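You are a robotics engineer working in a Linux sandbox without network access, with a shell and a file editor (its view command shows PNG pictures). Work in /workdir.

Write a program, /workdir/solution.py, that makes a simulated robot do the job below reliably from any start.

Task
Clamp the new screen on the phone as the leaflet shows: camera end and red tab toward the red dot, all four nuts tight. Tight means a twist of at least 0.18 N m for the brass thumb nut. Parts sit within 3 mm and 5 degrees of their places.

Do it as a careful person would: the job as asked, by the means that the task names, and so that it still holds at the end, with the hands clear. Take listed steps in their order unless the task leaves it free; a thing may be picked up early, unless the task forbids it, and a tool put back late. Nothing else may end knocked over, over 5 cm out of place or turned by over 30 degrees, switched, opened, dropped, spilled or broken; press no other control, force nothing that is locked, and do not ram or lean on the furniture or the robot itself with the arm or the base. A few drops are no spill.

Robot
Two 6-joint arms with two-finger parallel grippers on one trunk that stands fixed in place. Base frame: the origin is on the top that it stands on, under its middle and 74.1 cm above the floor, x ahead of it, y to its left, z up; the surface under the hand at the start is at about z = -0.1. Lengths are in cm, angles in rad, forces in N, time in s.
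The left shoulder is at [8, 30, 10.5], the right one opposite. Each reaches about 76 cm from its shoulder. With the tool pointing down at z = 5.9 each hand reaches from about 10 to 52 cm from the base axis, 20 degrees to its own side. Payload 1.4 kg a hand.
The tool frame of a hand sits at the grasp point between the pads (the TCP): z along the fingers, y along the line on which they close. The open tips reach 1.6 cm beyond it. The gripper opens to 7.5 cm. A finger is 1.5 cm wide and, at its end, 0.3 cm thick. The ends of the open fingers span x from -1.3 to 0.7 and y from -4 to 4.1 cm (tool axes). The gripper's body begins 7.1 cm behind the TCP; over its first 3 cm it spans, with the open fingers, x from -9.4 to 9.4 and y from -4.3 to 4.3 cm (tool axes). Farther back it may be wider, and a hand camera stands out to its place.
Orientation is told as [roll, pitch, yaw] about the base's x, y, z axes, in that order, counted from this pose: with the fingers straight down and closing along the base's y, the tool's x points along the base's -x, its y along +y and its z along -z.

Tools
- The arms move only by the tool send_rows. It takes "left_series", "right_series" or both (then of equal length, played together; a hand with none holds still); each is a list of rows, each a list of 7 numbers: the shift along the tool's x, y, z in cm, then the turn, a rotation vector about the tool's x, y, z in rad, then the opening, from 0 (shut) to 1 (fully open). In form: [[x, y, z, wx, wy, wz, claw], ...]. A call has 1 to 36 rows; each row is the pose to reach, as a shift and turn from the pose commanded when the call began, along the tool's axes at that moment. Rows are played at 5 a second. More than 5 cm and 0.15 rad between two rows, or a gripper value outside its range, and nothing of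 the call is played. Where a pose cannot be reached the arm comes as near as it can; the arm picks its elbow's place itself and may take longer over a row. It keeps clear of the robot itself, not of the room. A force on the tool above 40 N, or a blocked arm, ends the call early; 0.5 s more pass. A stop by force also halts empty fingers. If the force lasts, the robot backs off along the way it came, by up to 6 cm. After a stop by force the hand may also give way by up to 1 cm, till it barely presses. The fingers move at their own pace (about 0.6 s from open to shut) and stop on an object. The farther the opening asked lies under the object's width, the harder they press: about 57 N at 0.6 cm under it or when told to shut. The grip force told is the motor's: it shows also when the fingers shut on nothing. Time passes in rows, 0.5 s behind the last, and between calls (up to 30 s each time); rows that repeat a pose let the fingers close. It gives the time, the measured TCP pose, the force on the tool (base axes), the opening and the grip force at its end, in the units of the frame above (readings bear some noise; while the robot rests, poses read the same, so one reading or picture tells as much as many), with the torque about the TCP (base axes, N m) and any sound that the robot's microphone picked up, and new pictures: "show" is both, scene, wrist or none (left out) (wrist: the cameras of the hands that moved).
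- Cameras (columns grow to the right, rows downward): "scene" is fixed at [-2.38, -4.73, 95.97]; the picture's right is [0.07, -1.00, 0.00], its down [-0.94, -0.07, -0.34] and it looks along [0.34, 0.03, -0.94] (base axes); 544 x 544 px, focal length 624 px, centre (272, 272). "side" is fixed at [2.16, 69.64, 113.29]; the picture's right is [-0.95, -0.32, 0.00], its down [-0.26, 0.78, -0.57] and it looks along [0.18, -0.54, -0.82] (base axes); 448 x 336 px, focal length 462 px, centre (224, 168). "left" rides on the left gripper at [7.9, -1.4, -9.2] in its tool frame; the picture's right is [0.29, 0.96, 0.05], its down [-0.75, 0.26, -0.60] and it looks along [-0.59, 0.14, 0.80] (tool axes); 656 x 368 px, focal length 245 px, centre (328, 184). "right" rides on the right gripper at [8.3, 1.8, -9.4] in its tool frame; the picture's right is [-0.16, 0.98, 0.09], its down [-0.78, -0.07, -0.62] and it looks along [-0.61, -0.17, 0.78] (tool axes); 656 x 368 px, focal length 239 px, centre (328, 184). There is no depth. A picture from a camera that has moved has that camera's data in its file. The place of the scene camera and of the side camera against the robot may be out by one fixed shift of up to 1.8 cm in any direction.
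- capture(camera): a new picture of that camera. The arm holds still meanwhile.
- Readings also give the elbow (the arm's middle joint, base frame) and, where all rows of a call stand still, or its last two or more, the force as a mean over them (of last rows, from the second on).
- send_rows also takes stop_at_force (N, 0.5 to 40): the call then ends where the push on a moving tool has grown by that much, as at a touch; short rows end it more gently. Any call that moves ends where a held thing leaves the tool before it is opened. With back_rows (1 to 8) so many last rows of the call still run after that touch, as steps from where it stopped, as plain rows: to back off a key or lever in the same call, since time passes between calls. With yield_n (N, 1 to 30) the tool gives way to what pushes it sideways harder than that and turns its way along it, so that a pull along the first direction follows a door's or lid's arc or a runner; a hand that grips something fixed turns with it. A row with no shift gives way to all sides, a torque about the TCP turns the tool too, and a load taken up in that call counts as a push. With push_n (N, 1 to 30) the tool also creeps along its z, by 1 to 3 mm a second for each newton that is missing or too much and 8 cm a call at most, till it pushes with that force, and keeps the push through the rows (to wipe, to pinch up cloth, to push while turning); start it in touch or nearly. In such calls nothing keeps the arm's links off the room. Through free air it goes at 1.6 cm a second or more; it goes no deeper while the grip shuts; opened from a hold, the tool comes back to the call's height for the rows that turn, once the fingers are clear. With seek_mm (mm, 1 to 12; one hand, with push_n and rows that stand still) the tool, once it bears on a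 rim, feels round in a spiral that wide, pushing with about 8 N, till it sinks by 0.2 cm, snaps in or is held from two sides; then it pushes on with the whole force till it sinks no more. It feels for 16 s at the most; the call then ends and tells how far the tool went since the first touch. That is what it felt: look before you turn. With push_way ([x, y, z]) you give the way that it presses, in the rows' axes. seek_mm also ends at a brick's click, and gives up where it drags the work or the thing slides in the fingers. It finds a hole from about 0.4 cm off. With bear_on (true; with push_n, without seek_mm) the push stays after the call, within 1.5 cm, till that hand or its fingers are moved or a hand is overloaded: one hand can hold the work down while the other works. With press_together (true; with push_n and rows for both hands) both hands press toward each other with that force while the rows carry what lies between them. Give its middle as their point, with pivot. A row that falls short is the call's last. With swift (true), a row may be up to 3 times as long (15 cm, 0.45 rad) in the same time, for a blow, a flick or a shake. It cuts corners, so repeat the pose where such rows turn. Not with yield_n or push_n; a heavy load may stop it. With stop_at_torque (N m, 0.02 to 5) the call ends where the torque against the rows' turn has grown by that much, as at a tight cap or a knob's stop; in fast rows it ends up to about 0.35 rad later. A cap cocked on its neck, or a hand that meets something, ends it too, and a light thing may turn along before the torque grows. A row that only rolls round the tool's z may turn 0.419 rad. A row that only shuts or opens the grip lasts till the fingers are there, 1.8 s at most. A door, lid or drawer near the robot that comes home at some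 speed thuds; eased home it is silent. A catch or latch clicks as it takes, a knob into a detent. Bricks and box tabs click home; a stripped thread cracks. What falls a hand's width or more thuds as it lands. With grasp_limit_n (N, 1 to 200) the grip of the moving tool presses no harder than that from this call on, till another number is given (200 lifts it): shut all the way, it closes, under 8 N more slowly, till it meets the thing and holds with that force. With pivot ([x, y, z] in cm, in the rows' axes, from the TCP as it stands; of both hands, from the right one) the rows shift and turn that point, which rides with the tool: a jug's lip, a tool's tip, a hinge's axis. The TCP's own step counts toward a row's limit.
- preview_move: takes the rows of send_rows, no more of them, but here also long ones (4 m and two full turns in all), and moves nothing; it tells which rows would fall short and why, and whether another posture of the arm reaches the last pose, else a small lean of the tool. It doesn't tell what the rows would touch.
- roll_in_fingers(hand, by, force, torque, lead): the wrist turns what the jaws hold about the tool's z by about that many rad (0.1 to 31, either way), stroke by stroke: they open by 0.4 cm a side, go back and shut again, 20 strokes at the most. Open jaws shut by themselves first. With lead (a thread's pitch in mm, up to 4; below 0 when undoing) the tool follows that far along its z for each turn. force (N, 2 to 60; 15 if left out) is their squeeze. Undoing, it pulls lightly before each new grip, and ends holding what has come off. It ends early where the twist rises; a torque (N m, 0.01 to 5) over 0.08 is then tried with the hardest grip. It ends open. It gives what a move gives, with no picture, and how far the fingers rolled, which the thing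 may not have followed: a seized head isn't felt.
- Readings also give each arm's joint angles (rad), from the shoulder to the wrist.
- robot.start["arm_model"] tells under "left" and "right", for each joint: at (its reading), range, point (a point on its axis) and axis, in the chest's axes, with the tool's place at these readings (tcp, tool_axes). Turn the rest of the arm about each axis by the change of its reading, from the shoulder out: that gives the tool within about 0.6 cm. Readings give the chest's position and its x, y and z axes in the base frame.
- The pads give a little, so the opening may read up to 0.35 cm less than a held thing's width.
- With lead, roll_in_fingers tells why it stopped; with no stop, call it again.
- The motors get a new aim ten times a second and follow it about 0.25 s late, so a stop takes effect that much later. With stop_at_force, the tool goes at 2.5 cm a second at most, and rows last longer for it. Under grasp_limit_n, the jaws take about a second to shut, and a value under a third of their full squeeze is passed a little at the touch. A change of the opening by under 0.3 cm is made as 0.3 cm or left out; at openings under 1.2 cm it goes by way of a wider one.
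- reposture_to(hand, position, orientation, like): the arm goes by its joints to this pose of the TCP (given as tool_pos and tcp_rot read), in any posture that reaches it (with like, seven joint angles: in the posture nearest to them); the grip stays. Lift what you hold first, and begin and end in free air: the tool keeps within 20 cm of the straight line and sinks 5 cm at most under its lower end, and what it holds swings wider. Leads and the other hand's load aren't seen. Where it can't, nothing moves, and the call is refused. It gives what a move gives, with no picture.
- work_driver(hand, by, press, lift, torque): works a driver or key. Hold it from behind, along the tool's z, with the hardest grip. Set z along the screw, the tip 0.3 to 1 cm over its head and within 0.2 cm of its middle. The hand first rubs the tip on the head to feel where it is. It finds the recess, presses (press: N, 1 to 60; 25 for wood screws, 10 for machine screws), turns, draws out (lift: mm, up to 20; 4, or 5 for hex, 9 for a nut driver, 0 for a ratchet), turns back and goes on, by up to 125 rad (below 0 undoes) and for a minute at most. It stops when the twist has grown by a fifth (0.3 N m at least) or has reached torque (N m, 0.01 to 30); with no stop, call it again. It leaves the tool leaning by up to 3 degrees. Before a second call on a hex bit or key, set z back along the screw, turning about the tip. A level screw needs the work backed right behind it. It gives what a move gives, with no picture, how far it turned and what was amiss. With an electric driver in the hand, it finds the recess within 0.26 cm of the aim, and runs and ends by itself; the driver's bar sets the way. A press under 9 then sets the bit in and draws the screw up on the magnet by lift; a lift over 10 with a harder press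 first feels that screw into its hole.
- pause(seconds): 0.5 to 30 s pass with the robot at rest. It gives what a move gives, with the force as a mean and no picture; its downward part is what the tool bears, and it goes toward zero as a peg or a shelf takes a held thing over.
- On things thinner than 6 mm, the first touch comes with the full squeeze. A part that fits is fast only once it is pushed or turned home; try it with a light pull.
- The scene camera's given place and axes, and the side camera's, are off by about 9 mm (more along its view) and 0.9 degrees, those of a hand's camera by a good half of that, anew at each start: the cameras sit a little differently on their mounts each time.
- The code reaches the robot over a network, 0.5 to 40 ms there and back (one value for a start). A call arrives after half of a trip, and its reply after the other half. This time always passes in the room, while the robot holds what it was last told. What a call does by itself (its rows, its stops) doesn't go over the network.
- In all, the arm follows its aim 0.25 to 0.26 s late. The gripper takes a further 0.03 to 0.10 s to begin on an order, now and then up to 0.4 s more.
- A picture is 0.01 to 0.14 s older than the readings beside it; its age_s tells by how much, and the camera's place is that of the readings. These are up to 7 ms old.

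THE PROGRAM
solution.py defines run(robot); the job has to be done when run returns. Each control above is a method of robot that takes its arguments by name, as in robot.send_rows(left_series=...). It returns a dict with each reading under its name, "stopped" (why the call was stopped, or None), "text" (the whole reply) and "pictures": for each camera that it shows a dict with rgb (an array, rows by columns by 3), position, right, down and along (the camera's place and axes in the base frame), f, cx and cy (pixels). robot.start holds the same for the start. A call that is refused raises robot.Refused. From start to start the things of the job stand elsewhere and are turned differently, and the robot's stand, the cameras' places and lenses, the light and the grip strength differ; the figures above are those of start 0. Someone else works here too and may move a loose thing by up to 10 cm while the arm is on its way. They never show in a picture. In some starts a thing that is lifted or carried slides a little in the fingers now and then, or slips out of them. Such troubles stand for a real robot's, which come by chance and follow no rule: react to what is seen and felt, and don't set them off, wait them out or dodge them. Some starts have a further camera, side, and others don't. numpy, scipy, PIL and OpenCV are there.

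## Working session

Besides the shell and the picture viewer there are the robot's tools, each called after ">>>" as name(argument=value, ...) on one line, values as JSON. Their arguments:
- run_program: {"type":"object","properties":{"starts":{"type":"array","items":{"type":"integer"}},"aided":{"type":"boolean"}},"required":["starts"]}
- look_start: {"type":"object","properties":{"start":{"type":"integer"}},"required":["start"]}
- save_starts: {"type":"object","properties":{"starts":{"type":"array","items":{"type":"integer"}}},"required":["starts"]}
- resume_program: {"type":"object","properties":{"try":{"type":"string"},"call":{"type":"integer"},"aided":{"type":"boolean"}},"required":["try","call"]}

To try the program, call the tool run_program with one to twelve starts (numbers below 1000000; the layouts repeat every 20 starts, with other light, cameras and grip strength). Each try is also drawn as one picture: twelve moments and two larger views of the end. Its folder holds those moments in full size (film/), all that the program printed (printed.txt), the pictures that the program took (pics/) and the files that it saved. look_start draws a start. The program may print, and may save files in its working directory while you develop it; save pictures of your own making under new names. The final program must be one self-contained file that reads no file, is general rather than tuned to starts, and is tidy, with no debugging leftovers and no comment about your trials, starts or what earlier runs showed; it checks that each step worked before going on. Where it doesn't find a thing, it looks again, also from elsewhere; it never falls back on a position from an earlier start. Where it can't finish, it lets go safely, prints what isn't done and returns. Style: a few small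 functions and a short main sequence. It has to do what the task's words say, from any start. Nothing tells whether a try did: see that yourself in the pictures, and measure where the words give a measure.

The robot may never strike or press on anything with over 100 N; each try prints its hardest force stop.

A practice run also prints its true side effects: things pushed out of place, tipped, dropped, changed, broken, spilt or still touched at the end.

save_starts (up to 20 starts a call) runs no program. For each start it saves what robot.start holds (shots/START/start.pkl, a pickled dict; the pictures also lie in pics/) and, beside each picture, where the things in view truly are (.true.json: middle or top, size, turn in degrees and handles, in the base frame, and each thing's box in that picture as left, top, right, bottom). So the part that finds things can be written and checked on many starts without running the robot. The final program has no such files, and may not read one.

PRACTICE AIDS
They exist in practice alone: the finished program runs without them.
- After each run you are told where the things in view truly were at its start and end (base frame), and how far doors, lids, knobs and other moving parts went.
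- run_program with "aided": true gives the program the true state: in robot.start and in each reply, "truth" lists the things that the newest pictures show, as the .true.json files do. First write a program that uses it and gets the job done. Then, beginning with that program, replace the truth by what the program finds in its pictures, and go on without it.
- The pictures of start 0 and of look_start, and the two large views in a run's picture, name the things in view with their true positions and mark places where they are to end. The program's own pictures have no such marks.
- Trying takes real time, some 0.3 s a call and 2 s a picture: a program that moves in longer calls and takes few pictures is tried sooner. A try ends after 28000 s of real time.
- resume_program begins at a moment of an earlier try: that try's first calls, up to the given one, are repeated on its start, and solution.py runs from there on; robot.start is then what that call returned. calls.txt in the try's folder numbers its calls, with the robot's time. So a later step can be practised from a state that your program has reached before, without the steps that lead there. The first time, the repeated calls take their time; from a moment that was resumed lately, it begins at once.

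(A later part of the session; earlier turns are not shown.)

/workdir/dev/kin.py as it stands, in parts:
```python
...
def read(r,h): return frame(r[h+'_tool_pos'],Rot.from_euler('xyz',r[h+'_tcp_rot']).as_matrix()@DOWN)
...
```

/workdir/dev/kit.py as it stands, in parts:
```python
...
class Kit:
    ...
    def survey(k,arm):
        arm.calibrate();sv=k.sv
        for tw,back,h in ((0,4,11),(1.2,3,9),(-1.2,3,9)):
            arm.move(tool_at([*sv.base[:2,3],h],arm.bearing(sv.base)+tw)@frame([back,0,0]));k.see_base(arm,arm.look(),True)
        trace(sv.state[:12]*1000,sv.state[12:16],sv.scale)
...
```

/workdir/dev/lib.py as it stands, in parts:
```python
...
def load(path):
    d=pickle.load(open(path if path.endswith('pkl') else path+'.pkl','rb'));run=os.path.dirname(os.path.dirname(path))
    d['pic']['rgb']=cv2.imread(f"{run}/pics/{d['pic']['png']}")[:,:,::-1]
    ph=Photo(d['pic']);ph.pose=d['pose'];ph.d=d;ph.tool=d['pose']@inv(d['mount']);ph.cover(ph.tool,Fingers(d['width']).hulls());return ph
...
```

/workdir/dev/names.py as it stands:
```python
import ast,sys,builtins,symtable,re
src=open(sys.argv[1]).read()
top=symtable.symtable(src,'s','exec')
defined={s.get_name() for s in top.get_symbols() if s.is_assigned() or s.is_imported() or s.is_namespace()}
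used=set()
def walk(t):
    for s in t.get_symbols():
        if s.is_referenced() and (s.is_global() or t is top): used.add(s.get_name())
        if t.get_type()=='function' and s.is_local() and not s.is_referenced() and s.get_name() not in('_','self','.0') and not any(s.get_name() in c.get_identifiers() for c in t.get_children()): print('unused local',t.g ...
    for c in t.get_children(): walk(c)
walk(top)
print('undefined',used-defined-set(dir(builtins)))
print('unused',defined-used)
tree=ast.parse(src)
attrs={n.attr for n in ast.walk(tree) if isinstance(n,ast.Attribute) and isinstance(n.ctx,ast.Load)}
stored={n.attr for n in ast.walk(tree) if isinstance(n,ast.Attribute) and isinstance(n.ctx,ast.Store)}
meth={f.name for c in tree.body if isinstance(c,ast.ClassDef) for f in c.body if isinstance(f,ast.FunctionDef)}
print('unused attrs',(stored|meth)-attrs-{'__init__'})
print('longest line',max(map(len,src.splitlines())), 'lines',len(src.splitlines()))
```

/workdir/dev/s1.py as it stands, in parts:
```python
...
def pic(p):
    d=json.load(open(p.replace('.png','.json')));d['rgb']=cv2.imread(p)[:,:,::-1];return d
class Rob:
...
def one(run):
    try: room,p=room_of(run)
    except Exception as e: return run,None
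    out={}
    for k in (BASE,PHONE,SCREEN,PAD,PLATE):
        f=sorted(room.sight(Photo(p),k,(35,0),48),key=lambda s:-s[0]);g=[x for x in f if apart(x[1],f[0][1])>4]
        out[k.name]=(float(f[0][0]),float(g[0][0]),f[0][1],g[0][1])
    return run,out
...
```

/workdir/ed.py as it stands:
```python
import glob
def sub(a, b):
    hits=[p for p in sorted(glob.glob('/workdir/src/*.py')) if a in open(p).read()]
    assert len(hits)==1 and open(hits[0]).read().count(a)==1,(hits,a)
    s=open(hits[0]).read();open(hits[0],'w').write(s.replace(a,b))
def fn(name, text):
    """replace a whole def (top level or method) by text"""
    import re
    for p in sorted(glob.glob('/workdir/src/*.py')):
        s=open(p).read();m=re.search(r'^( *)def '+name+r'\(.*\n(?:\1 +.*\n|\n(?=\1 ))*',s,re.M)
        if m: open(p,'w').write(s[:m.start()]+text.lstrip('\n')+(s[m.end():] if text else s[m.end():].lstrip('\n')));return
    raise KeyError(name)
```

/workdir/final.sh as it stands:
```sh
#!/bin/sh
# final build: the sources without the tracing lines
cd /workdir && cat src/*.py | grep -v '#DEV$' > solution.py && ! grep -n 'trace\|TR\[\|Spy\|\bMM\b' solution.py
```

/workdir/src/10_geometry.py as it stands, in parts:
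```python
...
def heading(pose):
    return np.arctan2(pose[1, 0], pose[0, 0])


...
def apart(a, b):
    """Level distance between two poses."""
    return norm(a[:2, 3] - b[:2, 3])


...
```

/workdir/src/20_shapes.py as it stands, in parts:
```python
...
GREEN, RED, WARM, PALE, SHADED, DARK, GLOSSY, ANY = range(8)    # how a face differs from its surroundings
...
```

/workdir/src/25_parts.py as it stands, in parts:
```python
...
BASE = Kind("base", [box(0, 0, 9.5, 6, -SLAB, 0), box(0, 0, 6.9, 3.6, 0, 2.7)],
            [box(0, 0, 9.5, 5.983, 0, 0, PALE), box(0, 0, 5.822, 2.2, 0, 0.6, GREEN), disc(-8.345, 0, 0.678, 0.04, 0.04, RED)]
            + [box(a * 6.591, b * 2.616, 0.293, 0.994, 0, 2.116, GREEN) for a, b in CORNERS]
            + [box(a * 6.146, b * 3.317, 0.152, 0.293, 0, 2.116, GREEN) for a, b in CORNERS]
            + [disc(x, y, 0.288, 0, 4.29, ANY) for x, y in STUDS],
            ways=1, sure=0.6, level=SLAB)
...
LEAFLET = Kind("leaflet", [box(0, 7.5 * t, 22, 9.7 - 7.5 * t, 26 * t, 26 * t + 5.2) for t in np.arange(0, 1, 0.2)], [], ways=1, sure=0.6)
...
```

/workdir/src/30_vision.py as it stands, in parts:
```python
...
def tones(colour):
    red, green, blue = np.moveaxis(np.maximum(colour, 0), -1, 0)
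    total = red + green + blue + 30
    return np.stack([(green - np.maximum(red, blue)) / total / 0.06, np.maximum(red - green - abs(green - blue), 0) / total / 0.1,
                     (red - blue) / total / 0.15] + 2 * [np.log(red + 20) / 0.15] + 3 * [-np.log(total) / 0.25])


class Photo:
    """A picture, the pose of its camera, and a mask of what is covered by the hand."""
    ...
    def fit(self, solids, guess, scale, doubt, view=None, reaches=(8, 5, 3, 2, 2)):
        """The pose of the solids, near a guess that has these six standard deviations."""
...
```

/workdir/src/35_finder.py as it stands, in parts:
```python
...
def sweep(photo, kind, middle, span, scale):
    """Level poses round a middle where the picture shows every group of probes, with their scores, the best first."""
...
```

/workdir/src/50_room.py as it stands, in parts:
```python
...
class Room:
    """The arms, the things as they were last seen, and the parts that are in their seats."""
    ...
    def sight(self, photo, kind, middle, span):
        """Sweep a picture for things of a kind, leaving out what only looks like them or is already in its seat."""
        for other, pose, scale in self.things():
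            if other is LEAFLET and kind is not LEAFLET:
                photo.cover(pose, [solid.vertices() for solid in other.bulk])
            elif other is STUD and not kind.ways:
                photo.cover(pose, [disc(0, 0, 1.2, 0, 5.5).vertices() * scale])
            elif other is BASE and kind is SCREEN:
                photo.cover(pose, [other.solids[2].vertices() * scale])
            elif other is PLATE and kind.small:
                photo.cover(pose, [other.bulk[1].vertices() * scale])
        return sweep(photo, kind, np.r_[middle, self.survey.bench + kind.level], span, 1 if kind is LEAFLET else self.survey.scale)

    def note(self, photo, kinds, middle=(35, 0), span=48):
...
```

View /workdir/v/m.png

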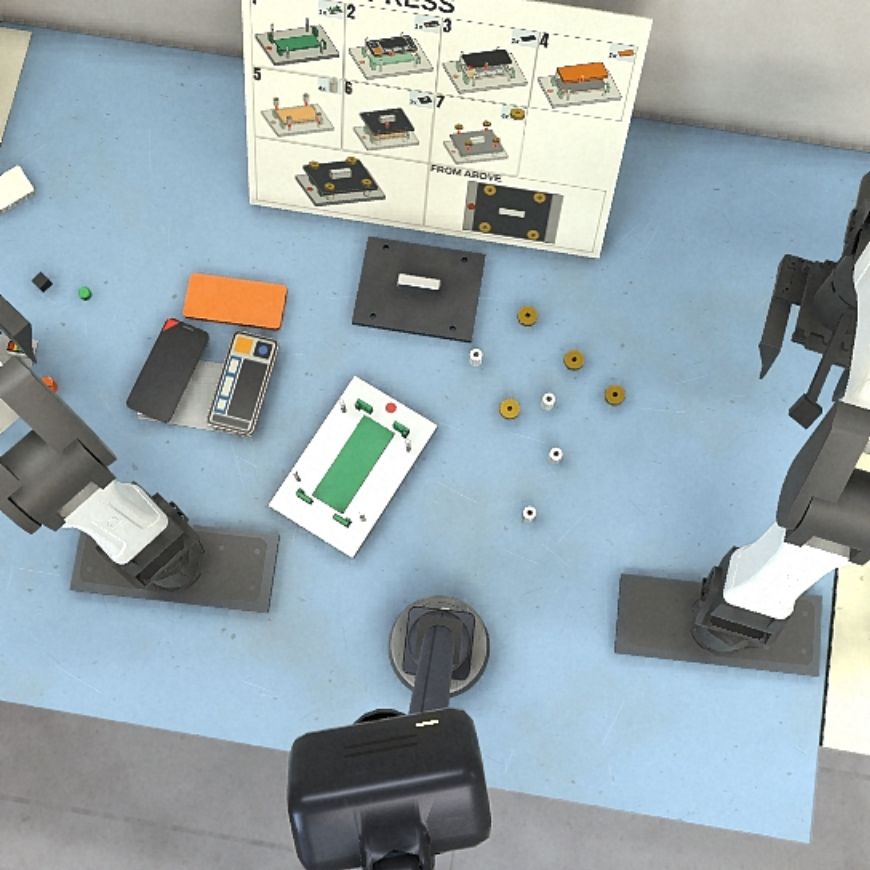

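```bash
cd /workdir && cat > dev/s9.py <<'E'
exec(open('/workdir/dev/s1.py').read().split("def one(")[0])
run='/workdir/runs/026_start4'
room=Room(Rob());p=pic(f'{run}/pics/006_scene.png');ph=Photo(p)
np.set_printoptions(precision=1)
print(ph.tones[RED][248:262,238:252]);print(ph.rgb[255,238:252].T)
f=room.sight(Photo(p),BASE,(35,0),48);print([(s,P[:2,3],heading(P)) for s,P in f[:3]])
for sc in (.94,.97,1): print(sc,[(s,P[:2,3],heading(P)) for s,P in sweep(ph,BASE,np.array([18.25,11,1.]),4,sc)[:1]])
E
python3 dev/s9.py; cat src/35_finder.py | tail -14
```

```text
[[0.  0.  0.  0.  0.  0.  0.  0.  0.  0.  0.  0.  0.  0. ]
 [0.  0.  0.  0.  0.  0.  0.  0.  0.  0.  0.  0.  0.  0. ]
 [0.  0.  0.  0.  0.  0.  0.1 0.  0.  0.  0.  0.  0.  0. ]
 [0.  0.  0.  0.  0.2 0.4 0.5 0.3 0.1 0.  0.  0.  0.  0. ]
 [0.  0.  0.  0.2 1.  1.6 1.7 1.3 0.7 0.2 0.  0.  0.  0. ]
 [0.  0.  0.1 0.8 1.9 2.4 2.5 2.3 1.6 0.6 0.1 0.  0.  0. ]
 [0.  0.  0.1 1.2 2.3 2.6 2.6 2.5 2.1 1.  0.1 0.  0.  0. ]
 [0.  0.  0.1 1.2 2.3 2.5 2.6 2.5 2.1 0.9 0.1 0.  0.  0. ]
 [0.  0.  0.1 0.7 1.7 2.3 2.4 2.2 1.5 0.6 0.1 0.  0.  0. ]
 [0.  0.  0.  0.2 0.7 1.3 1.4 1.2 0.6 0.2 0.  0.  0.  0. ]
 [0.  0.  0.  0.  0.1 0.2 0.3 0.2 0.1 0.  0.  0.  0.  0. ]
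 [0.  0.  0.  0.  0.  0.  0.  0.  0.  0.  0.  0.  0.  0. ]
 [0.  0.  0.  0.  0.  0.  0.  0.  0.  0.  0.  0.  0.  0. ]
 [0.  0.  0.  0.  0.  0.  0.  0.  0.  0.  0.  0.  0.  0. ]]
[[250.3 253.  236.  192.1 196.9 214.7 219.9 212.7 199.8 213.5 244.1 253.1 252.4 253.3]
 [253.8 252.4 218.8 125.8  92.7  93.5  94.7  92.7 100.6 154.4 229.2 251.4 254.1 254.9]
 [245.8 244.7 209.8 114.5  79.2  78.3  78.8  77.7  87.2 144.5 223.3 246.5 249.  250.8]]
[(np.float32(0.5952745), array([18.2, 11. ]), np.float64(2.705260340591211)), (np.float32(0.24392441), array([41.2, 23. ]), np.float64(-1.3089969389957476)), (np.float32(0.23647888), array([41.5, 34.8]), np.float64(0.17453292519943295))]
0.94 [(np.float32(0.95573), array([18.7, 10.5]), np.float64(2.705260340591211))]
0.97 [(np.float32(0.8724883), array([18.5, 10.5]), np.float64(2.705260340591211))]
1 [(np.float32(0.5952745), array([18.2, 11. ]), np.float64(2.705260340591211))]
        return cv2.patchNaNs(np.maximum(excess, {ANY: -1, GLOSSY: -0.8}.get(row[6], 1) * excess), 0.1)

    scores = np.ones((len(yaws), size, size), np.float32)
    for (score, yaw), rows in product(zip(scores, yaws), signs):
        score *= np.maximum(sum(contrast(row, frame(turn=yaw * UP)) for row in rows) / len(rows), 0)
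    best, found = scores.max(0) ** (1 / len(signs)), []
    for _ in range(16):
        i, j = np.unravel_index(cv2.blur(best, (3, 3)).argmax(), best.shape)
        yaw = yaws[sum(np.roll(scores[:, i, j], k) / (1 + 3 * abs(k)) for k in range(-5, 6)).argmax()]
        found.append((best[i, j], frame(middle + grid[i + rim, j + rim] * scale, yaw * UP)))
        cv2.circle(best, (int(j), int(i)), int(2 / step), 0, -1)
    return found
```

```bash
cd /workdir && PYTHONPATH=. python3 - <<'E'
from ed import *
sub("""        return sweep(photo, kind, np.r_[middle, self.survey.bench + kind.level], span, 1 if kind is LEAFLET else self.survey.scale)
""","""        scales = {LEAFLET: [1], BASE: [0.94, 1, 1.06]}.get(kind, [self.survey.scale])       # the base tells the parts' size
        return max((sweep(photo, kind, np.r_[middle, self.survey.bench + kind.level], span, scale) for scale in scales),
                   key=lambda found: found[0][0])
""")
E
cat > dev/s10.py <<'E'
exec(open('/workdir/dev/s1.py').read().split("def one(")[0])
def one(run):
    room=Room(Rob());p=pic(f'{run}/pics/006_scene.png')
    l=sorted(room.sight(Photo(p),LEAFLET,(35,0),48),key=lambda s:-s[0]);room.sightings[LEAFLET]=l[:1]
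    ph=Photo(p);f=room.sight(ph,BASE,(35,0),48);g=[x for x in f if apart(x[1],f[0][1])>6]
    s1=sweep(ph,BASE,f[0][1][:3,3],4,1)[0][0];guess=f[0][1];F=Photo(p).fit(BASE.solids,guess,1,[2,2,10,.001,.001,.1])
    return run.split('start')[1],*[round(float(x),2) for x in (l[0][0],s1,f[0][0],g[0][0],(guess-ph.pose)[2,3]/(F.pose-ph.pose)[2,3],F.share)]
cv2.setNumThreads(1)
with Pool(2) as P: R=P.map(one,list(pickle.load(open('/workdir/dev/s_old.pkl','rb'))),1)
for k,n in enumerate('leaflet base@1 base false scale share'.split(),1):
    L=sorted((r[k],r[0]) for r in R);print(n,L[:6],'...',L[-4:])
E
time python3 dev/s10.py
```

```text
leaflet [(0.82, '49'), (0.86, '9'), (0.97, '104'), (0.97, '118'), (0.99, '2'), (1.0, '0')] ... [(1.0, '96'), (1.0, '97'), (1.0, '98'), (1.0, '99')]
base@1 [(0.66, '120'), (0.67, '115'), (0.68, '75'), (0.72, '4'), (0.73, '129'), (0.74, '124')] ... [(1.0, '52'), (1.0, '57'), (1.0, '61'), (1.0, '65')]
base [(0.83, '71'), (0.84, '56'), (0.87, '118'), (0.88, '43'), (0.88, '63'), (0.89, '66')] ... [(1.0, '65'), (1.0, '69'), (1.0, '88'), (1.0, '93')]
false [(0.21, '13'), (0.21, '88'), (0.22, '114'), (0.22, '44'), (0.22, '76'), (0.22, '95')] ... [(0.38, '100'), (0.38, '9'), (0.38, '97'), (0.41, '0')]
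scale [(0.91, '64'), (0.92, '104'), (0.92, '44'), (0.93, '0'), (0.93, '100'), (0.93, '115')] ... [(1.09, '103'), (1.09, '2'), (1.09, '43'), (1.09, '49')]
share [(0.85, '13'), (0.87, '45'), (0.9, '0'), (0.9, '108'), (0.92, '103'), (0.92, '112')] ... [(0.97, '94'), (0.97, '99'), (0.98, '67'), (0.98, '97')]
real	2m24.375s
user	4m36.952s
sys	0m5.993s
```

```bash
cd /workdir && ./final.sh && python3 dev/names.py solution.py | tail -4; cp solution.py old/solution_049.py; rm -rf old/src_049; cp -r src old/src_049
```

```text
undefined set()
unused {'run'}
unused attrs set()
longest line 138 lines 1549
```

>>> run_program(starts=[132,133,134,135,136,137,138,139,140,141,142,143])

```text
start 132: the program ran to its end; ended at 1398 s after 873 calls; force stops 0; side effects: none; picture: runs/049_start132/film.png
truly, at the start (base frame, cm): press base middle [22.1, -10.2, 2.6], turned -75.0 degrees; screenless phone middle [28.7, 21.4, 1.6], turned 170.0 degrees; red-tabbed screen middle [28.7, 30.8, 1.3], turned 173.0 degrees; orange press pad middle [45.2, 26.5, 0.2], turned -110.0 degrees; press plate middle [43.0, 4.3, 1.3], turned -90.0 degrees; white stop sleeve middle [8.9, -17.1, 1.0], turned -138.0 degrees; white stop sleeve middle [31.4, -6.5, 1.0], turned -106.0 degrees; white stop sleeve middle [30.8, 13.0, 1.0], turned 153.0 degrees; white stop sleeve middle [36.2, 14.5, 1.0], turned -35.0 degrees; brass thumb nut middle [13.0, -23.3, 0.4], turned -21.0 degrees; brass thumb nut middle [45.1, -30.0, 0.4], turned -138.0 degrees; brass thumb nut middle [17.4, -27.8, 0.4], turned 125.0 degrees; brass thumb nut middle [33.0, -23.8, 0.4], turned -43.0 degrees; green button middle [37.1, 41.1, 0.2], turned -102.0 degrees; charge gauge middle [29.7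, 45.9, 1.1], turned -89.0 degrees; torch block middle [40.2, 51.0, 0.5], turned -137.0 degrees
truly, at the end (base frame, cm): press base middle [22.1, -10.3, 2.6], turned -75.0 degrees; screenless phone middle [22.1, -10.2, 2.1], turned -75.0 degrees; red-tabbed screen middle [22.1, -10.3, 2.5], turned -75.0 degrees; orange press pad middle [22.3, -10.3, 3.2], turned 105.0 degrees; press plate middle [22.1, -10.2, 5.3], turned -75.0 degrees; white stop sleeve middle [27.8, -13.9, 2.4], turned 121.0 degrees; white stop sleeve middle [19.0, -16.2, 2.4], turned -172.0 degrees; white stop sleeve middle [16.4, -6.7, 2.4], turned -144.0 degrees; white stop sleeve middle [25.2, -4.2, 2.4], turned -151.0 degrees; brass thumb nut middle [18.9, -16.3, 5.3], turned 43.0 degrees; brass thumb nut middle [25.3, -4.2, 5.3], turned -64.0 degrees; brass thumb nut middle [16.4, -6.6, 5.3], turned -109.0 degrees; brass thumb nut middle [27.8, -13.9, 5.3], turned -14.0 degrees; corner guard middle [20.4, 42.1, 0.7], turned -128.0 degrees; charge gauge middle [29.7, 45.9, 1.1], turned -89.0 degrees; green button middle [37.1, 41.1, 0.2], turned -102.0 degrees
The screen is clamped; the nuts are tight at 0.40 0.44 0.34 0.36 N m.

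start 133: the program ran to its end; ended at 1807 s after 1315 calls; force stops 0; side effects: none; picture: runs/049_start133/film.png
truly, at the start (base frame, cm): press base middle [19.8, -4.0, 2.0], turned -174.0 degrees; screenless phone middle [19.0, 22.7, 1.1], turned -162.0 degrees; red-tabbed screen middle [20.9, 31.5, 0.9], turned -173.0 degrees; orange press pad middle [31.1, 26.5, -0.3], turned -91.0 degrees; press plate middle [37.2, 9.6, 0.8], turned -87.0 degrees; white stop sleeve middle [33.8, -22.6, 0.5], turned 49.0 degrees; white stop sleeve middle [40.2, -16.7, 0.5], turned 117.0 degrees; white stop sleeve middle [20.5, -26.1, 0.5], turned -65.0 degrees; white stop sleeve middle [40.0, -10.9, 0.5], turned -45.0 degrees; brass thumb nut middle [11.5, -19.3, -0.1], turned 36.0 degrees; brass thumb nut middle [24.1, -20.3, -0.1], turned -178.0 degrees; brass thumb nut middle [32.9, -12.3, -0.1], turned -55.0 degrees; brass thumb nut middle [16.6, -25.5, -0.1], turned 170.0 degrees; green button middle [32.4, 52.8, -0.3], turned -32.0 degrees; charge gauge middle [20.7, 46.9, 0.7], turned -87.0 degrees; screen press leaflet middle [54.8, 5.4, 11.8], turned -86.0 degrees
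truly, at the end (base frame, cm): press base middle [19.8, -4.1, 2.0], turned -174.0 degrees; screenless phone middle [19.8, -4.0, 1.5], turned -174.0 degrees; red-tabbed screen middle [19.7, -4.0, 1.9], turned -174.0 degrees; orange press pad middle [19.8, -4.0, 2.5], turned 6.0 degrees; press plate middle [19.8, -4.1, 4.5], turned 6.0 degrees; white stop sleeve middle [15.5, -8.8, 1.8], turned -2.0 degrees; white stop sleeve middle [14.6, -0.2, 1.8], turned 58.0 degrees; white stop sleeve middle [24.9, -7.9, 1.8], turned -61.0 degrees; white stop sleeve middle [24.0, 0.7, 1.8], turned 39.0 degrees; brass thumb nut middle [24.0, 0.7, 4.6], turned 59.0 degrees; brass thumb nut middle [24.9, -7.9, 4.6], turned -165.0 degrees; brass thumb nut middle [14.6, -0.2, 4.6], turned -9.0 degrees; brass thumb nut middle [15.5, -8.9, 4.6], turned -106.0 degrees; charge gauge middle [20.7, 46.9, 0.7], turned -87.0 degrees; torch block middle [24.1, 51.1, 0.0], turned 162.0 degrees; corner guard middle [14.6, 46.3, 0.2], turned -125.0 degrees
Trying again, as the left arm was stopped (stopped in row 8 (left hand): the held thing left the tool; the commanded pose is now the measured one).
Trying again, as the screen needs another grip.
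Trying again, as the left arm was stopped (stopped in row 4 (left hand): the held thing left the tool; the commanded pose is now the measured one).
Trying again, as the screen needs another grip.
The screen is clamped; the nuts are tight at 0.41 0.38 0.36 0.45 N m.

start 134: the program ran to its end; ended at 1523 s after 887 calls; force stops 0; side effects: none; picture: runs/049_start134/film.png
truly, at the start (base frame, cm): press base middle [22.4, -0.8, 2.1], turned 12.0 degrees; screenless phone middle [31.5, 23.1, 1.1], turned -166.0 degrees; red-tabbed screen middle [26.8, 33.9, 0.9], turned -179.0 degrees; orange press pad middle [47.1, 25.8, -0.2], turned -91.0 degrees; press plate middle [47.4, 3.6, 0.8], turned -177.0 degrees; white stop sleeve middle [46.4, -8.9, 0.5], turned -41.0 degrees; white stop sleeve middle [52.1, -10.8, 0.5], turned -121.0 degrees; white stop sleeve middle [22.5, -11.1, 0.5], turned 52.0 degrees; white stop sleeve middle [38.9, -20.5, 0.5], turned -67.0 degrees; brass thumb nut middle [23.8, -21.7, -0.1], turned -82.0 degrees; brass thumb nut middle [31.7, 8.9, -0.1], turned 70.0 degrees; brass thumb nut middle [29.0, -16.1, -0.1], turned 125.0 degrees; brass thumb nut middle [35.7, -13.2, -0.1], turned 42.0 degrees; green button middle [35.6, 45.7, -0.2], turned -92.0 degrees; charge gauge middle [29.0, 49.6, 0.6], turned -84.0 degrees; corner guard middle [23.3, 46.9, 0.3], turned -36.0 degrees
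truly, at the end (base frame, cm): press base middle [22.5, -0.9, 2.1], turned 12.0 degrees; screenless phone middle [22.4, -0.9, 1.6], turned 13.0 degrees; red-tabbed screen middle [22.5, -0.9, 2.0], turned 12.0 degrees; orange press pad middle [22.5, -0.8, 2.6], turned 12.0 degrees; press plate middle [22.5, -0.9, 4.7], turned -168.0 degrees; white stop sleeve middle [26.2, 4.5, 1.9], turned 34.0 degrees; white stop sleeve middle [28.1, -4.2, 1.9], turned 82.0 degrees; white stop sleeve middle [16.8, 2.4, 1.9], turned 18.0 degrees; white stop sleeve middle [18.7, -6.3, 1.9], turned 57.0 degrees; brass thumb nut middle [26.2, 4.5, 4.7], turned 75.0 degrees; brass thumb nut middle [16.8, 2.4, 4.7], turned 98.0 degrees; brass thumb nut middle [18.7, -6.2, 4.7], turned -58.0 degrees; brass thumb nut middle [28.1, -4.2, 4.7], turned -158.0 degrees; corner guard middle [23.3, 46.9, 0.3], turned -36.0 degrees; charge gauge middle [29.0, 49.6, 0.6], turned -84.0 degrees; corner guard middle [14.3, 58.8, 0.3], turned -117.0 degrees
The screen is clamped; the nuts are tight at 0.47 0.33 0.40 0.35 N m.

start 135: the program ran to its end; ended at 1973 s after 1480 calls; force stops 0; side effects: none; picture: runs/049_start135/film.png
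truly, at the start (base frame, cm): press base middle [19.7, -0.9, 2.1], turned 92.0 degrees; screenless phone middle [21.6, 19.1, 1.2], turned 179.0 degrees; red-tabbed screen middle [19.7, 30.5, 1.0], turned -158.0 degrees; orange press pad middle [36.6, 28.1, -0.2], turned -58.0 degrees; press plate middle [37.1, -2.3, 0.8], turned 97.0 degrees; white stop sleeve middle [6.5, -13.7, 0.6], turned -44.0 degrees; white stop sleeve middle [30.5, 17.9, 0.6], turned 149.0 degrees; white stop sleeve middle [10.0, -10.5, 0.6], turned 127.0 degrees; white stop sleeve middle [12.5, -22.3, 0.6], turned 136.0 degrees; brass thumb nut middle [4.4, 7.7, -0.1], turned 160.0 degrees; brass thumb nut middle [27.5, -16.7, -0.1], turned 84.0 degrees; brass thumb nut middle [40.6, -14.4, -0.1], turned 46.0 degrees; brass thumb nut middle [30.2, -26.9, -0.1], turned -37.0 degrees; green button middle [32.5, 47.9, -0.2], turned -117.0 degrees; screen press leaflet middle [56.3, 7.1, 12.3], turned -83.0 degrees; charge gauge middle [19.4, 45.4, 0.7], turned -83.0 degrees
truly, at the end (base frame, cm): press base middle [19.7, -0.9, 2.1], turned 93.0 degrees; screenless phone middle [19.7, -0.8, 1.6], turned 93.0 degrees; red-tabbed screen middle [19.7, -0.9, 2.0], turned 93.0 degrees; orange press pad middle [19.6, -0.7, 2.6], turned 93.0 degrees; press plate middle [19.7, -0.9, 4.6], turned 92.0 degrees; white stop sleeve middle [24.3, -5.5, 1.9], turned -109.0 degrees; white stop sleeve middle [15.1, 3.7, 1.9], turned 16.0 degrees; white stop sleeve middle [15.6, -5.8, 1.9], turned 6.0 degrees; white stop sleeve middle [23.8, 4.1, 1.9], turned -70.0 degrees; brass thumb nut middle [24.3, -5.4, 4.7], turned -96.0 degrees; brass thumb nut middle [15.6, -5.8, 4.7], turned -69.0 degrees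; brass thumb nut middle [15.1, 3.7, 4.7], turned -164.0 degrees; brass thumb nut middle [23.8, 4.1, 4.7], turned -177.0 degrees; red fuse middle [18.8, 50.8, 0.7], turned -83.0 degrees; charge gauge middle [19.4, 45.4, 0.7], turned -83.0 degrees; torch block middle [25.6, 51.8, 0.2], turned -177.0 degrees
Trying again, as the pad needs another grip.
Trying again, as the sleeve needs another grip.
Trying again, as the sleeve does not go in.
The screen is clamped; the nuts are tight at 0.33 0.35 0.49 0.40 N m.

start 136: the program ran to its end; ended at 1792 s after 1373 calls; force stops 0; side effects: none; picture: runs/049_start136/film.png
truly, at the start (base frame, cm): press base middle [27.0, 7.2, 2.1], turned -88.0 degrees; screenless phone middle [27.3, 22.1, 1.1], turned -175.0 degrees; red-tabbed screen middle [25.6, 32.6, 0.9], turned -148.0 degrees; orange press pad middle [38.0, 33.7, -0.3], turned -96.0 degrees; press plate middle [41.8, 9.6, 0.8], turned -90.0 degrees; white stop sleeve middle [13.9, 2.3, 0.5], turned 145.0 degrees; white stop sleeve middle [42.0, 23.4, 0.5], turned 2.0 degrees; white stop sleeve middle [27.8, -10.1, 0.5], turned -7.0 degrees; white stop sleeve middle [33.1, -8.4, 0.5], turned 109.0 degrees; brass thumb nut middle [35.7, -12.9, -0.1], turned 146.0 degrees; brass thumb nut middle [12.7, 15.5, -0.1], turned 106.0 degrees; brass thumb nut middle [27.6, -16.5, -0.1], turned -159.0 degrees; brass thumb nut middle [19.0, -20.5, -0.1], turned 87.0 degrees; green button middle [31.0, 47.3, -0.3], turned -44.0 degrees; charge gauge middle [25.3, 47.9, 0.7], turned -85.0 degrees; screen press leaflet middle [60.7, 8.5, 12.3], turned -85.0 degrees
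truly, at the end (base frame, cm): press base middle [27.0, 7.2, 2.1], turned -89.0 degrees; screenless phone middle [27.0, 7.3, 1.6], turned -88.0 degrees; red-tabbed screen middle [27.0, 7.3, 2.0], turned -88.0 degrees; orange press pad middle [27.1, 7.3, 2.7], turned 92.0 degrees; press plate middle [27.0, 7.3, 4.8], turned -89.0 degrees; white stop sleeve middle [22.4, 12.1, 1.9], turned 70.0 degrees; white stop sleeve middle [31.4, 12.3, 1.9], turned -42.0 degrees; white stop sleeve middle [22.7, 2.2, 1.9], turned -65.0 degrees; white stop sleeve middle [31.6, 2.4, 1.9], turned -155.0 degrees; brass thumb nut middle [31.7, 2.4, 4.8], turned 158.0 degrees; brass thumb nut middle [22.3, 12.1, 4.8], turned 175.0 degrees; brass thumb nut middle [22.6, 2.2, 4.8], turned -117.0 degrees; brass thumb nut middle [31.4, 12.3, 4.8], turned 170.0 degrees; charge gauge middle [25.3, 47.9, 0.7], turned -85.0 degrees; corner guard middle [20.4, 51.4, 0.2], turned -71.0 degrees; red fuse middle [24.8, 53.5, 0.7], turned -85.0 degrees
Trying again, as the left arm was stopped (stopped in row 18 (left hand): the held thing left the tool; the commanded pose is now the measured one).
Trying again, as the right arm was stopped (stopped in row 10 (right hand): the held thing left the tool; the commanded pose is now the measured one).
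Trying again, as the left arm was stopped (stopped in row 6 (left hand): the held thing left the tool; the commanded pose is now the measured one).
The screen is clamped; the nuts are tight at 0.39 0.38 0.35 0.36 N m.

start 137: the program ran to its end; ended at 403 s after 347 calls; force stops 0; side effects: none; picture: runs/049_start137/film.png
truly, at the start (base frame, cm): press base middle [17.2, -2.1, 2.1], turned 14.0 degrees; screenless phone middle [27.9, 13.2, 1.0], turned 179.0 degrees; red-tabbed screen middle [26.5, 23.5, 0.7], turned -176.0 degrees; orange press pad middle [40.7, 17.3, -0.4], turned -80.0 degrees; press plate middle [39.8, -1.1, 0.8], turned -52.0 degrees; white stop sleeve middle [13.7, -21.7, 0.5], turned 74.0 degrees; white stop sleeve middle [35.4, -15.7, 0.5], turned -49.0 degrees; white stop sleeve middle [25.7, -33.5, 0.5], turned -175.0 degrees; white stop sleeve middle [18.8, -19.0, 0.5], turned 19.0 degrees; brass thumb nut middle [25.7, -24.2, -0.2], turned 142.0 degrees; brass thumb nut middle [32.0, -20.3, -0.2], turned 110.0 degrees; brass thumb nut middle [47.3, -28.9, -0.2], turned -77.0 degrees; brass thumb nut middle [41.7, -24.2, -0.2], turned -100.0 degrees; green button middle [35.1, 33.6, -0.4], turned -43.0 degrees; charge gauge middle [25.5, 39.4, 0.5], turned -83.0 degrees; torch block middle [32.0, 48.5, -0.1], turned 161.0 degrees
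truly, at the end (base frame, cm): press base middle [17.2, -2.1, 2.1], turned 14.0 degrees; screenless phone middle [17.2, -2.1, 1.5], turned 14.0 degrees; red-tabbed screen middle [17.2, -2.1, 2.0], turned 14.0 degrees; orange press pad middle [17.3, -2.1, 2.7], turned 14.0 degrees; press plate middle [39.8, -1.1, 0.8], turned -52.0 degrees; white stop sleeve middle [12.6, -30.2, 0.5], turned 77.0 degrees; white stop sleeve middle [23.4, -5.4, 1.9], turned 36.0 degrees; white stop sleeve middle [21.2, 3.7, 1.9], turned -180.0 degrees; white stop sleeve middle [13.3, -8.0, 1.9], turned 118.0 degrees; brass thumb nut middle [25.7, -24.2, -0.2], turned 142.0 degrees; brass thumb nut middle [32.0, -20.3, -0.2], turned 110.0 degrees; brass thumb nut middle [47.3, -28.9, -0.2], turned -77.0 degrees; brass thumb nut middle [41.7, -24.2, -0.2], turned -100.0 degrees; corner guard middle [18.1, 46.5, 0.1], turned -77.0 degrees; corner guard middle [17.5, 54.6, 0.1], turned -130.0 degrees; charging board middle [24.1, 50.8, 1.0], turned -83.0 degrees
Trying again, as the sleeve is not where it was.
Trying again, as the sleeve is not where it was.
Trying again, as the lying sleeve is not where it was.
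Trying again, as the sleeve needs another grip.
Trying again, as neither arm can get at the sleeve.
Trying again, as neither arm can get at the sleeve.
Trying again, as neither arm can get at the sleeve.
Trying again, as neither arm can get at the sleeve.
Trying again, as neither arm can get at the sleeve.
Trying again, as neither arm can get at the sleeve.
Trying again, as neither arm can get at the sleeve.
Trying again, as neither arm can get at the sleeve.
Trying again, as neither arm can get at the sleeve.
Trying again, as neither arm can get at the sleeve.
Giving up, as neither arm can get at the sleeve. Not done: placing the sleeves, placing the plate, placing the nuts, tightening the nuts.

start 138: the program ran to its end; ended at 1121 s after 1412 calls; force stops 0; side effects: none; picture: runs/049_start138/film.png
truly, at the start (base frame, cm): press base middle [31.7, 10.4, 2.9], turned -87.0 degrees; screenless phone middle [29.5, 28.5, 1.8], turned 180.0 degrees; red-tabbed screen middle [26.7, 37.2, 1.6], turned 174.0 degrees; orange press pad middle [43.9, 37.4, 0.5], turned -47.0 degrees; press plate middle [47.1, 12.6, 1.6], turned 92.0 degrees; white stop sleeve middle [21.7, 11.2, 1.3], turned 65.0 degrees; white stop sleeve middle [16.1, 22.7, 1.3], turned -25.0 degrees; white stop sleeve middle [34.8, -8.7, 1.3], turned 52.0 degrees; white stop sleeve middle [38.5, -19.6, 1.3], turned -98.0 degrees; brass thumb nut middle [17.8, -1.1, 0.6], turned 98.0 degrees; brass thumb nut middle [47.6, -16.3, 0.6], turned 176.0 degrees; brass thumb nut middle [19.9, -9.7, 0.6], turned -83.0 degrees; brass thumb nut middle [35.8, -13.8, 0.6], turned -7.0 degrees; green button middle [41.0, 52.0, 0.4], turned -51.0 degrees; screen press leaflet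 middle [64.5, 14.2, 12.5], turned -84.0 degrees; torch block middle [33.7, 57.8, 0.8], turned 149.0 degrees
truly, at the end (base frame, cm): press base middle [31.7, 10.4, 2.9], turned -87.0 degrees; screenless phone middle [31.7, 10.3, 3.1], turned -88.0 degrees; red-tabbed screen middle [31.5, 7.6, 3.9], turned -89.0 degrees; orange press pad middle [17.0, 8.7, 0.5], turned -87.0 degrees; press plate middle [47.1, 12.6, 1.6], turned 92.0 degrees; white stop sleeve middle [21.7, 11.2, 1.3], turned 65.0 degrees; white stop sleeve middle [16.1, 22.7, 1.3], turned -25.0 degrees; white stop sleeve middle [34.8, -8.7, 1.3], turned 52.0 degrees; white stop sleeve middle [38.5, -19.6, 1.3], turned -98.0 degrees; brass thumb nut middle [17.8, -1.1, 0.6], turned 98.0 degrees; brass thumb nut middle [47.6, -16.3, 0.6], turned 176.0 degrees; brass thumb nut middle [19.9, -9.7, 0.6], turned -83.0 degrees; brass thumb nut middle [35.8, -13.8, 0.6], turned -7.0 degrees; corner guard middle [22.8, 52.0, 1.0], turned -109.0 degrees; charge gauge middle [28.4, 53.7, 1.3], turned -84.0 degrees; corner guard middle [13.9, 55.4, 1.0], turned -79.0 degrees
Trying again, as the left arm was stopped (stopped in row 5 (left hand): the held thing left the tool; the commanded pose is now the measured one).
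Trying again, as the right arm was stopped (stopped in row 20 (right hand): the held thing left the tool; the commanded pose is now the measured one).
Trying again, as the left arm was stopped (stopped in row 4 (left hand): the held thing left the tool; the commanded pose is now the measured one).
Trying again, as the pad does not lie in its seat.
Trying again, as the pad does not lie in its seat.
Trying again, as the pad does not lie in its seat.
Trying again, as the pad does not go in.
Trying again, as the pad does not go in.
Trying again, as the pad does not go in.
Trying again, as the fingers get no hold of the pad.
Trying again, as the pad does not go in.
Trying again, as the pad does not go in.
Trying again, as the pad does not go in.
Trying again, as the left arm was stopped (stopped in row 6 (left hand): the held thing left the tool; the commanded pose is now the measured one).
Giving up, as the fingers get no hold of the pad. Not done: placing the pad, placing the sleeves, placing the plate, placing the nuts, tightening the nuts.

start 139: the program ran to its end; ended at 1534 s after 1180 calls; force stops 0; side effects: none; picture: runs/049_start139/film.png
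truly, at the start (base frame, cm): press base middle [22.6, 9.9, 2.6], turned -92.0 degrees; screenless phone middle [21.0, 25.5, 1.5], turned -178.0 degrees; red-tabbed screen middle [22.2, 34.7, 1.3], turned 167.0 degrees; orange press pad middle [37.6, 26.8, 0.2], turned -65.0 degrees; press plate middle [36.9, 8.7, 1.3], turned -98.0 degrees; white stop sleeve middle [23.1, -9.3, 1.0], turned 68.0 degrees; white stop sleeve middle [12.3, -9.4, 1.0], turned 97.0 degrees; white stop sleeve middle [10.1, 6.2, 1.0], turned -10.0 degrees; white stop sleeve middle [7.3, -7.2, 1.0], turned -166.0 degrees; brass thumb nut middle [29.5, -4.2, 0.3], turned -138.0 degrees; brass thumb nut middle [13.8, -5.2, 0.3], turned 97.0 degrees; brass thumb nut middle [20.8, -3.8, 0.3], turned -164.0 degrees; brass thumb nut middle [34.5, -7.0, 0.3], turned 161.0 degrees; green button middle [34.4, 45.0, 0.2], turned -77.0 degrees; torch block middle [37.3, 53.1, 0.4], turned -165.0 degrees; screen press leaflet middle [54.8, 6.8, 12.2], turned -93.0 degrees
truly, at the end (base frame, cm): press base middle [22.6, 9.9, 2.6], turned -92.0 degrees; screenless phone middle [22.6, 9.9, 2.1], turned -92.0 degrees; red-tabbed screen middle [22.6, 10.0, 2.6], turned -92.0 degrees; orange press pad middle [22.6, 10.1, 3.2], turned -92.0 degrees; press plate middle [22.7, 9.9, 5.4], turned -92.0 degrees; white stop sleeve middle [18.1, 15.2, 2.4], turned 138.0 degrees; white stop sleeve middle [27.4, 14.9, 2.4], turned -151.0 degrees; white stop sleeve middle [17.7, 5.0, 2.4], turned -102.0 degrees; white stop sleeve middle [27.2, 4.7, 2.4], turned 144.0 degrees; brass thumb nut middle [27.5, 14.9, 5.4], turned 131.0 degrees; brass thumb nut middle [17.8, 5.0, 5.4], turned -17.0 degrees; brass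 thumb nut middle [18.1, 15.2, 5.4], turned 121.0 degrees; brass thumb nut middle [27.1, 4.7, 5.4], turned 33.0 degrees; charge gauge middle [25.1, 51.2, 1.0], turned -93.0 degrees; corner guard middle [12.4, 50.7, 0.7], turned -110.0 degrees; green button middle [34.4, 45.0, 0.2], turned -77.0 degrees
Trying again, as the left arm was stopped (out of reach).
Trying again, as the nut does not go in.
The screen is clamped; the nuts are tight at 0.41 0.37 0.42 0.43 N m.

start 140: the program ran to its end; ended at 2154 s after 1390 calls; force stops 0; side effects: none; picture: runs/049_start140/film.png
truly, at the start (base frame, cm): press base middle [24.8, 5.1, 2.5], turned -131.0 degrees; screenless phone middle [24.7, 23.9, 1.7], turned -179.0 degrees; red-tabbed screen middle [22.8, 32.3, 1.5], turned -166.0 degrees; orange press pad middle [42.3, 21.8, 0.3], turned -59.0 degrees; press plate middle [43.1, 4.3, 1.3], turned -94.0 degrees; white stop sleeve middle [19.5, -18.3, 1.1], turned 99.0 degrees; white stop sleeve middle [36.3, -24.1, 1.1], turned 125.0 degrees; white stop sleeve middle [27.9, -14.1, 1.1], turned -25.0 degrees; white stop sleeve middle [49.7, -13.3, 1.1], turned 177.0 degrees; brass thumb nut middle [36.5, -11.2, 0.5], turned 141.0 degrees; brass thumb nut middle [44.7, -13.9, 0.5], turned 37.0 degrees; brass thumb nut middle [61.8, -15.3, 0.5], turned 41.0 degrees; brass thumb nut middle [44.7, -9.6, 0.5], turned 28.0 degrees; screen press leaflet middle [60.7, 11.3, 12.9], turned -77.0 degrees; corner guard middle [16.4, 49.5, 0.9], turned -50.0 degrees; red fuse middle [19.6, 53.9, 1.2], turned -78.0 degrees
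truly, at the end (base frame, cm): press base middle [24.8, 5.1, 2.5], turned -131.0 degrees; screenless phone middle [24.7, 5.1, 2.0], turned -131.0 degrees; red-tabbed screen middle [24.7, 5.0, 2.5], turned -131.0 degrees; orange press pad middle [24.7, 5.1, 3.1], turned -131.0 degrees; press plate middle [24.7, 5.1, 5.0], turned -132.0 degrees; white stop sleeve middle [24.9, -1.3, 2.3], turned -168.0 degrees; white stop sleeve middle [31.0, 5.8, 2.3], turned -99.0 degrees; white stop sleeve middle [18.5, 4.4, 2.3], turned -80.0 degrees; white stop sleeve middle [24.7, 11.4, 2.3], turned 25.0 degrees; brass thumb nut middle [24.9, -1.2, 5.1], turned -68.0 degrees; brass thumb nut middle [18.5, 4.4, 5.1], turned 123.0 degrees; brass thumb nut middle [24.6, 11.4, 5.1], turned 50.0 degrees; brass thumb nut middle [31.0, 5.7, 5.1], turned 65.0 degrees; charge gauge middle [20.6, 48.8, 1.2], turned -78.0 degrees; torch block middle [24.4, 52.5, 0.6], turned -156.0 degrees; corner guard middle [8.4, 47.3, 0.9], turned -50.0 degrees
Trying again, as the lying sleeve is not where it was.
Trying again, as the lying sleeve is not where it was.
Trying again, as the lying sleeve is not where it was.
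Trying again, as the lying sleeve is not where it was.
Trying again, as the lying sleeve is not where it was.
Trying again, as the lying sleeve is not where it was.
Trying again, as the sleeve does not go in.
Trying again, as the nut does not go in.
The screen is clamped; the nuts are tight at 0.37 0.39 0.39 0.38 N m.

start 141: the program ran to its end; ended at 2051 s after 1677 calls; force stops 0; side effects: none; picture: runs/049_start141/film.png
truly, at the start (base frame, cm): press base middle [31.4, 12.2, 2.4], turned -77.0 degrees; screenless phone middle [27.2, 28.8, 1.3], turned -167.0 degrees; red-tabbed screen middle [22.9, 37.0, 1.1], turned 167.0 degrees; orange press pad middle [43.4, 33.6, -0.1], turned -95.0 degrees; press plate middle [45.6, 16.2, 1.1], turned 103.0 degrees; white stop sleeve middle [24.4, -7.0, 0.8], turned -97.0 degrees; white stop sleeve middle [14.6, -1.1, 0.8], turned -116.0 degrees; white stop sleeve middle [30.9, -11.8, 0.8], turned -110.0 degrees; white stop sleeve middle [21.2, 0.8, 0.8], turned -34.0 degrees; brass thumb nut middle [13.3, -22.8, 0.1], turned -146.0 degrees; brass thumb nut middle [15.3, 8.8, 0.1], turned -155.0 degrees; brass thumb nut middle [26.6, -19.6, 0.1], turned -22.0 degrees; brass thumb nut middle [41.3, -6.4, 0.1], turned -29.0 degrees; screen press leaflet middle [62.7, 17.6, 12.1], turned -79.0 degrees; charge gauge middle [23.1, 53.3, 0.8], turned -79.0 degrees; torch block middle [27.3, 57.0, 0.2], turned 167.0 degrees
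truly, at the end (base frame, cm): press base middle [31.4, 12.2, 2.4], turned -77.0 degrees; screenless phone middle [31.3, 12.3, 1.9], turned -77.0 degrees; red-tabbed screen middle [31.3, 12.2, 2.3], turned -77.0 degrees; orange press pad middle [31.5, 12.1, 3.0], turned -77.0 degrees; press plate middle [31.4, 12.3, 5.2], turned 102.0 degrees; white stop sleeve middle [34.8, 18.3, 2.2], turned -111.0 degrees; white stop sleeve middle [37.1, 8.2, 2.2], turned -176.0 degrees; white stop sleeve middle [27.8, 6.2, 2.2], turned -20.0 degrees; white stop sleeve middle [25.6, 16.3, 2.2], turned -77.0 degrees; brass thumb nut middle [34.9, 18.3, 5.2], turned 18.0 degrees; brass thumb nut middle [37.1, 8.2, 5.2], turned 11.0 degrees; brass thumb nut middle [27.9, 6.2, 5.2], turned 106.0 degrees; brass thumb nut middle [25.6, 16.2, 5.2], turned 0.0 degrees; charge gauge middle [23.1, 53.3, 0.8], turned -79.0 degrees; corner guard middle [17.5, 55.9, 0.4], turned -36.0 degrees; green button middle [28.9, 49.4, -0.1], turned -113.0 degrees
Trying again, as the pad needs another grip.
Trying again, as the nut does not go in.
The screen is clamped; the nuts are tight at 0.42 0.44 0.38 0.46 N m.

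start 142: the program ran to its end; ended at 1586 s after 1108 calls; force stops 0; side effects: none; picture: runs/049_start142/film.png
truly, at the start (base frame, cm): press base middle [22.5, 12.9, 2.3], turned 6.0 degrees; screenless phone middle [33.2, 26.7, 1.0], turned 163.0 degrees; red-tabbed screen middle [32.8, 39.0, 0.8], turned -178.0 degrees; orange press pad middle [46.8, 29.2, -0.3], turned -94.0 degrees; press plate middle [43.4, 7.3, 0.9], turned -92.0 degrees; white stop sleeve middle [30.8, -0.5, 0.6], turned 125.0 degrees; white stop sleeve middle [26.7, -15.9, 0.6], turned -115.0 degrees; white stop sleeve middle [39.1, -21.2, 0.6], turned -179.0 degrees; white stop sleeve middle [22.3, -3.2, 0.6], turned -42.0 degrees; brass thumb nut middle [15.8, -20.6, -0.1], turned 10.0 degrees; brass thumb nut middle [38.2, -9.8, -0.1], turned 55.0 degrees; brass thumb nut middle [45.8, -8.6, -0.1], turned 93.0 degrees; brass thumb nut middle [52.0, -15.0, -0.1], turned 40.0 degrees; corner guard middle [30.7, 51.7, 0.2], turned -89.0 degrees; charge gauge middle [36.3, 54.1, 0.5], turned -95.0 degrees; torch block middle [40.4, 55.8, -0.1], turned -162.0 degrees
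truly, at the end (base frame, cm): press base middle [22.5, 12.9, 2.3], turned 6.0 degrees; screenless phone middle [22.6, 12.9, 1.7], turned 5.0 degrees; red-tabbed screen middle [22.5, 12.9, 2.2], turned 5.0 degrees; orange press pad middle [22.5, 12.9, 2.9], turned -175.0 degrees; press plate middle [22.5, 13.0, 5.2], turned 6.0 degrees; white stop sleeve middle [27.4, 18.4, 2.1], turned -143.0 degrees; white stop sleeve middle [17.6, 7.4, 2.1], turned 7.0 degrees; white stop sleeve middle [28.3, 8.5, 2.1], turned -63.0 degrees; white stop sleeve middle [16.7, 17.4, 2.1], turned -106.0 degrees; brass thumb nut middle [28.4, 8.5, 5.3], turned -11.0 degrees; brass thumb nut middle [27.4, 18.4, 5.3], turned 86.0 degrees; brass thumb nut middle [17.6, 7.4, 5.3], turned -23.0 degrees; brass thumb nut middle [16.6, 17.4, 5.3], turned -25.0 degrees; corner guard middle [30.7, 51.7, 0.2], turned -89.0 degrees; corner guard middle [29.1, 58.2, 0.2], turned -130.0 degrees; corner guard middle [24.4, 62.2, 0.2], turned -68.0 degrees
The screen is clamped; the nuts are tight at 0.32 0.36 0.32 0.36 N m.

start 143: the program ran to its end; ended at 1700 s after 1297 calls; force stops 0; side effects: none; picture: runs/049_start143/film.png
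truly, at the start (base frame, cm): press base middle [26.0, 5.3, 2.8], turned 3.0 degrees; screenless phone middle [31.1, 18.4, 1.6], turned 167.0 degrees; red-tabbed screen middle [31.8, 27.7, 1.4], turned 178.0 degrees; orange press pad middle [41.6, 29.5, 0.3], turned -89.0 degrees; press plate middle [44.8, 3.3, 1.4], turned -88.0 degrees; white stop sleeve middle [44.4, -7.7, 1.1], turned 171.0 degrees; white stop sleeve middle [42.9, 14.9, 1.1], turned 130.0 degrees; white stop sleeve middle [25.5, -16.9, 1.1], turned -153.0 degrees; white stop sleeve middle [39.0, -23.2, 1.1], turned -105.0 degrees; brass thumb nut middle [12.0, -17.7, 0.4], turned 29.0 degrees; brass thumb nut middle [20.2, 16.1, 0.4], turned 121.0 degrees; brass thumb nut middle [32.7, -7.5, 0.4], turned 79.0 degrees; brass thumb nut middle [26.5, -6.4, 0.4], turned -107.0 degrees; green button middle [37.0, 45.4, 0.2], turned -40.0 degrees; torch block middle [44.3, 45.2, 0.5], turned 149.0 degrees; charge gauge middle [32.1, 45.9, 1.1], turned -91.0 degrees
truly, at the end (base frame, cm): press base middle [26.0, 5.3, 2.8], turned 3.0 degrees; screenless phone middle [26.0, 5.3, 2.3], turned 3.0 degrees; red-tabbed screen middle [26.0, 5.3, 2.8], turned 3.0 degrees; orange press pad middle [25.9, 5.3, 3.4], turned 2.0 degrees; press plate middle [26.0, 5.4, 5.8], turned 3.0 degrees; white stop sleeve middle [20.9, 0.0, 2.6], turned 85.0 degrees; white stop sleeve middle [31.7, 0.6, 2.6], turned 20.0 degrees; brass thumb nut middle [20.3, 10.0, 5.8], turned 178.0 degrees; brass thumb nut middle [31.6, 0.6, 5.8], turned -96.0 degrees; brass thumb nut middle [20.9, 0.1, 5.8], turned -126.0 degrees; brass thumb nut middle [31.1, 10.5, 5.8], turned 136.0 degrees; corner guard middle [26.7, 49.2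, 0.7], turned -60.0 degrees; corner guard middle [27.4, 43.6, 0.7], turned -47.0 degrees; charge gauge middle [32.1, 45.9, 1.1], turned -91.0 degrees; green button middle [37.0, 45.4, 0.2], turned -40.0 degrees; blue port block middle [40.3, 53.3, 0.5], turned -141.0 degrees
Trying again, as the screen is not where it was.
Trying again, as the right arm was stopped (stopped in row 18 (right hand): the held thing left the tool; the commanded pose is now the measured one).
Trying again, as the nut lies another way round.
Trying again, as the nut lies another way round.
The screen is clamped; the nuts are tight at 0.34 0.45 0.59 0.44 N m.
```

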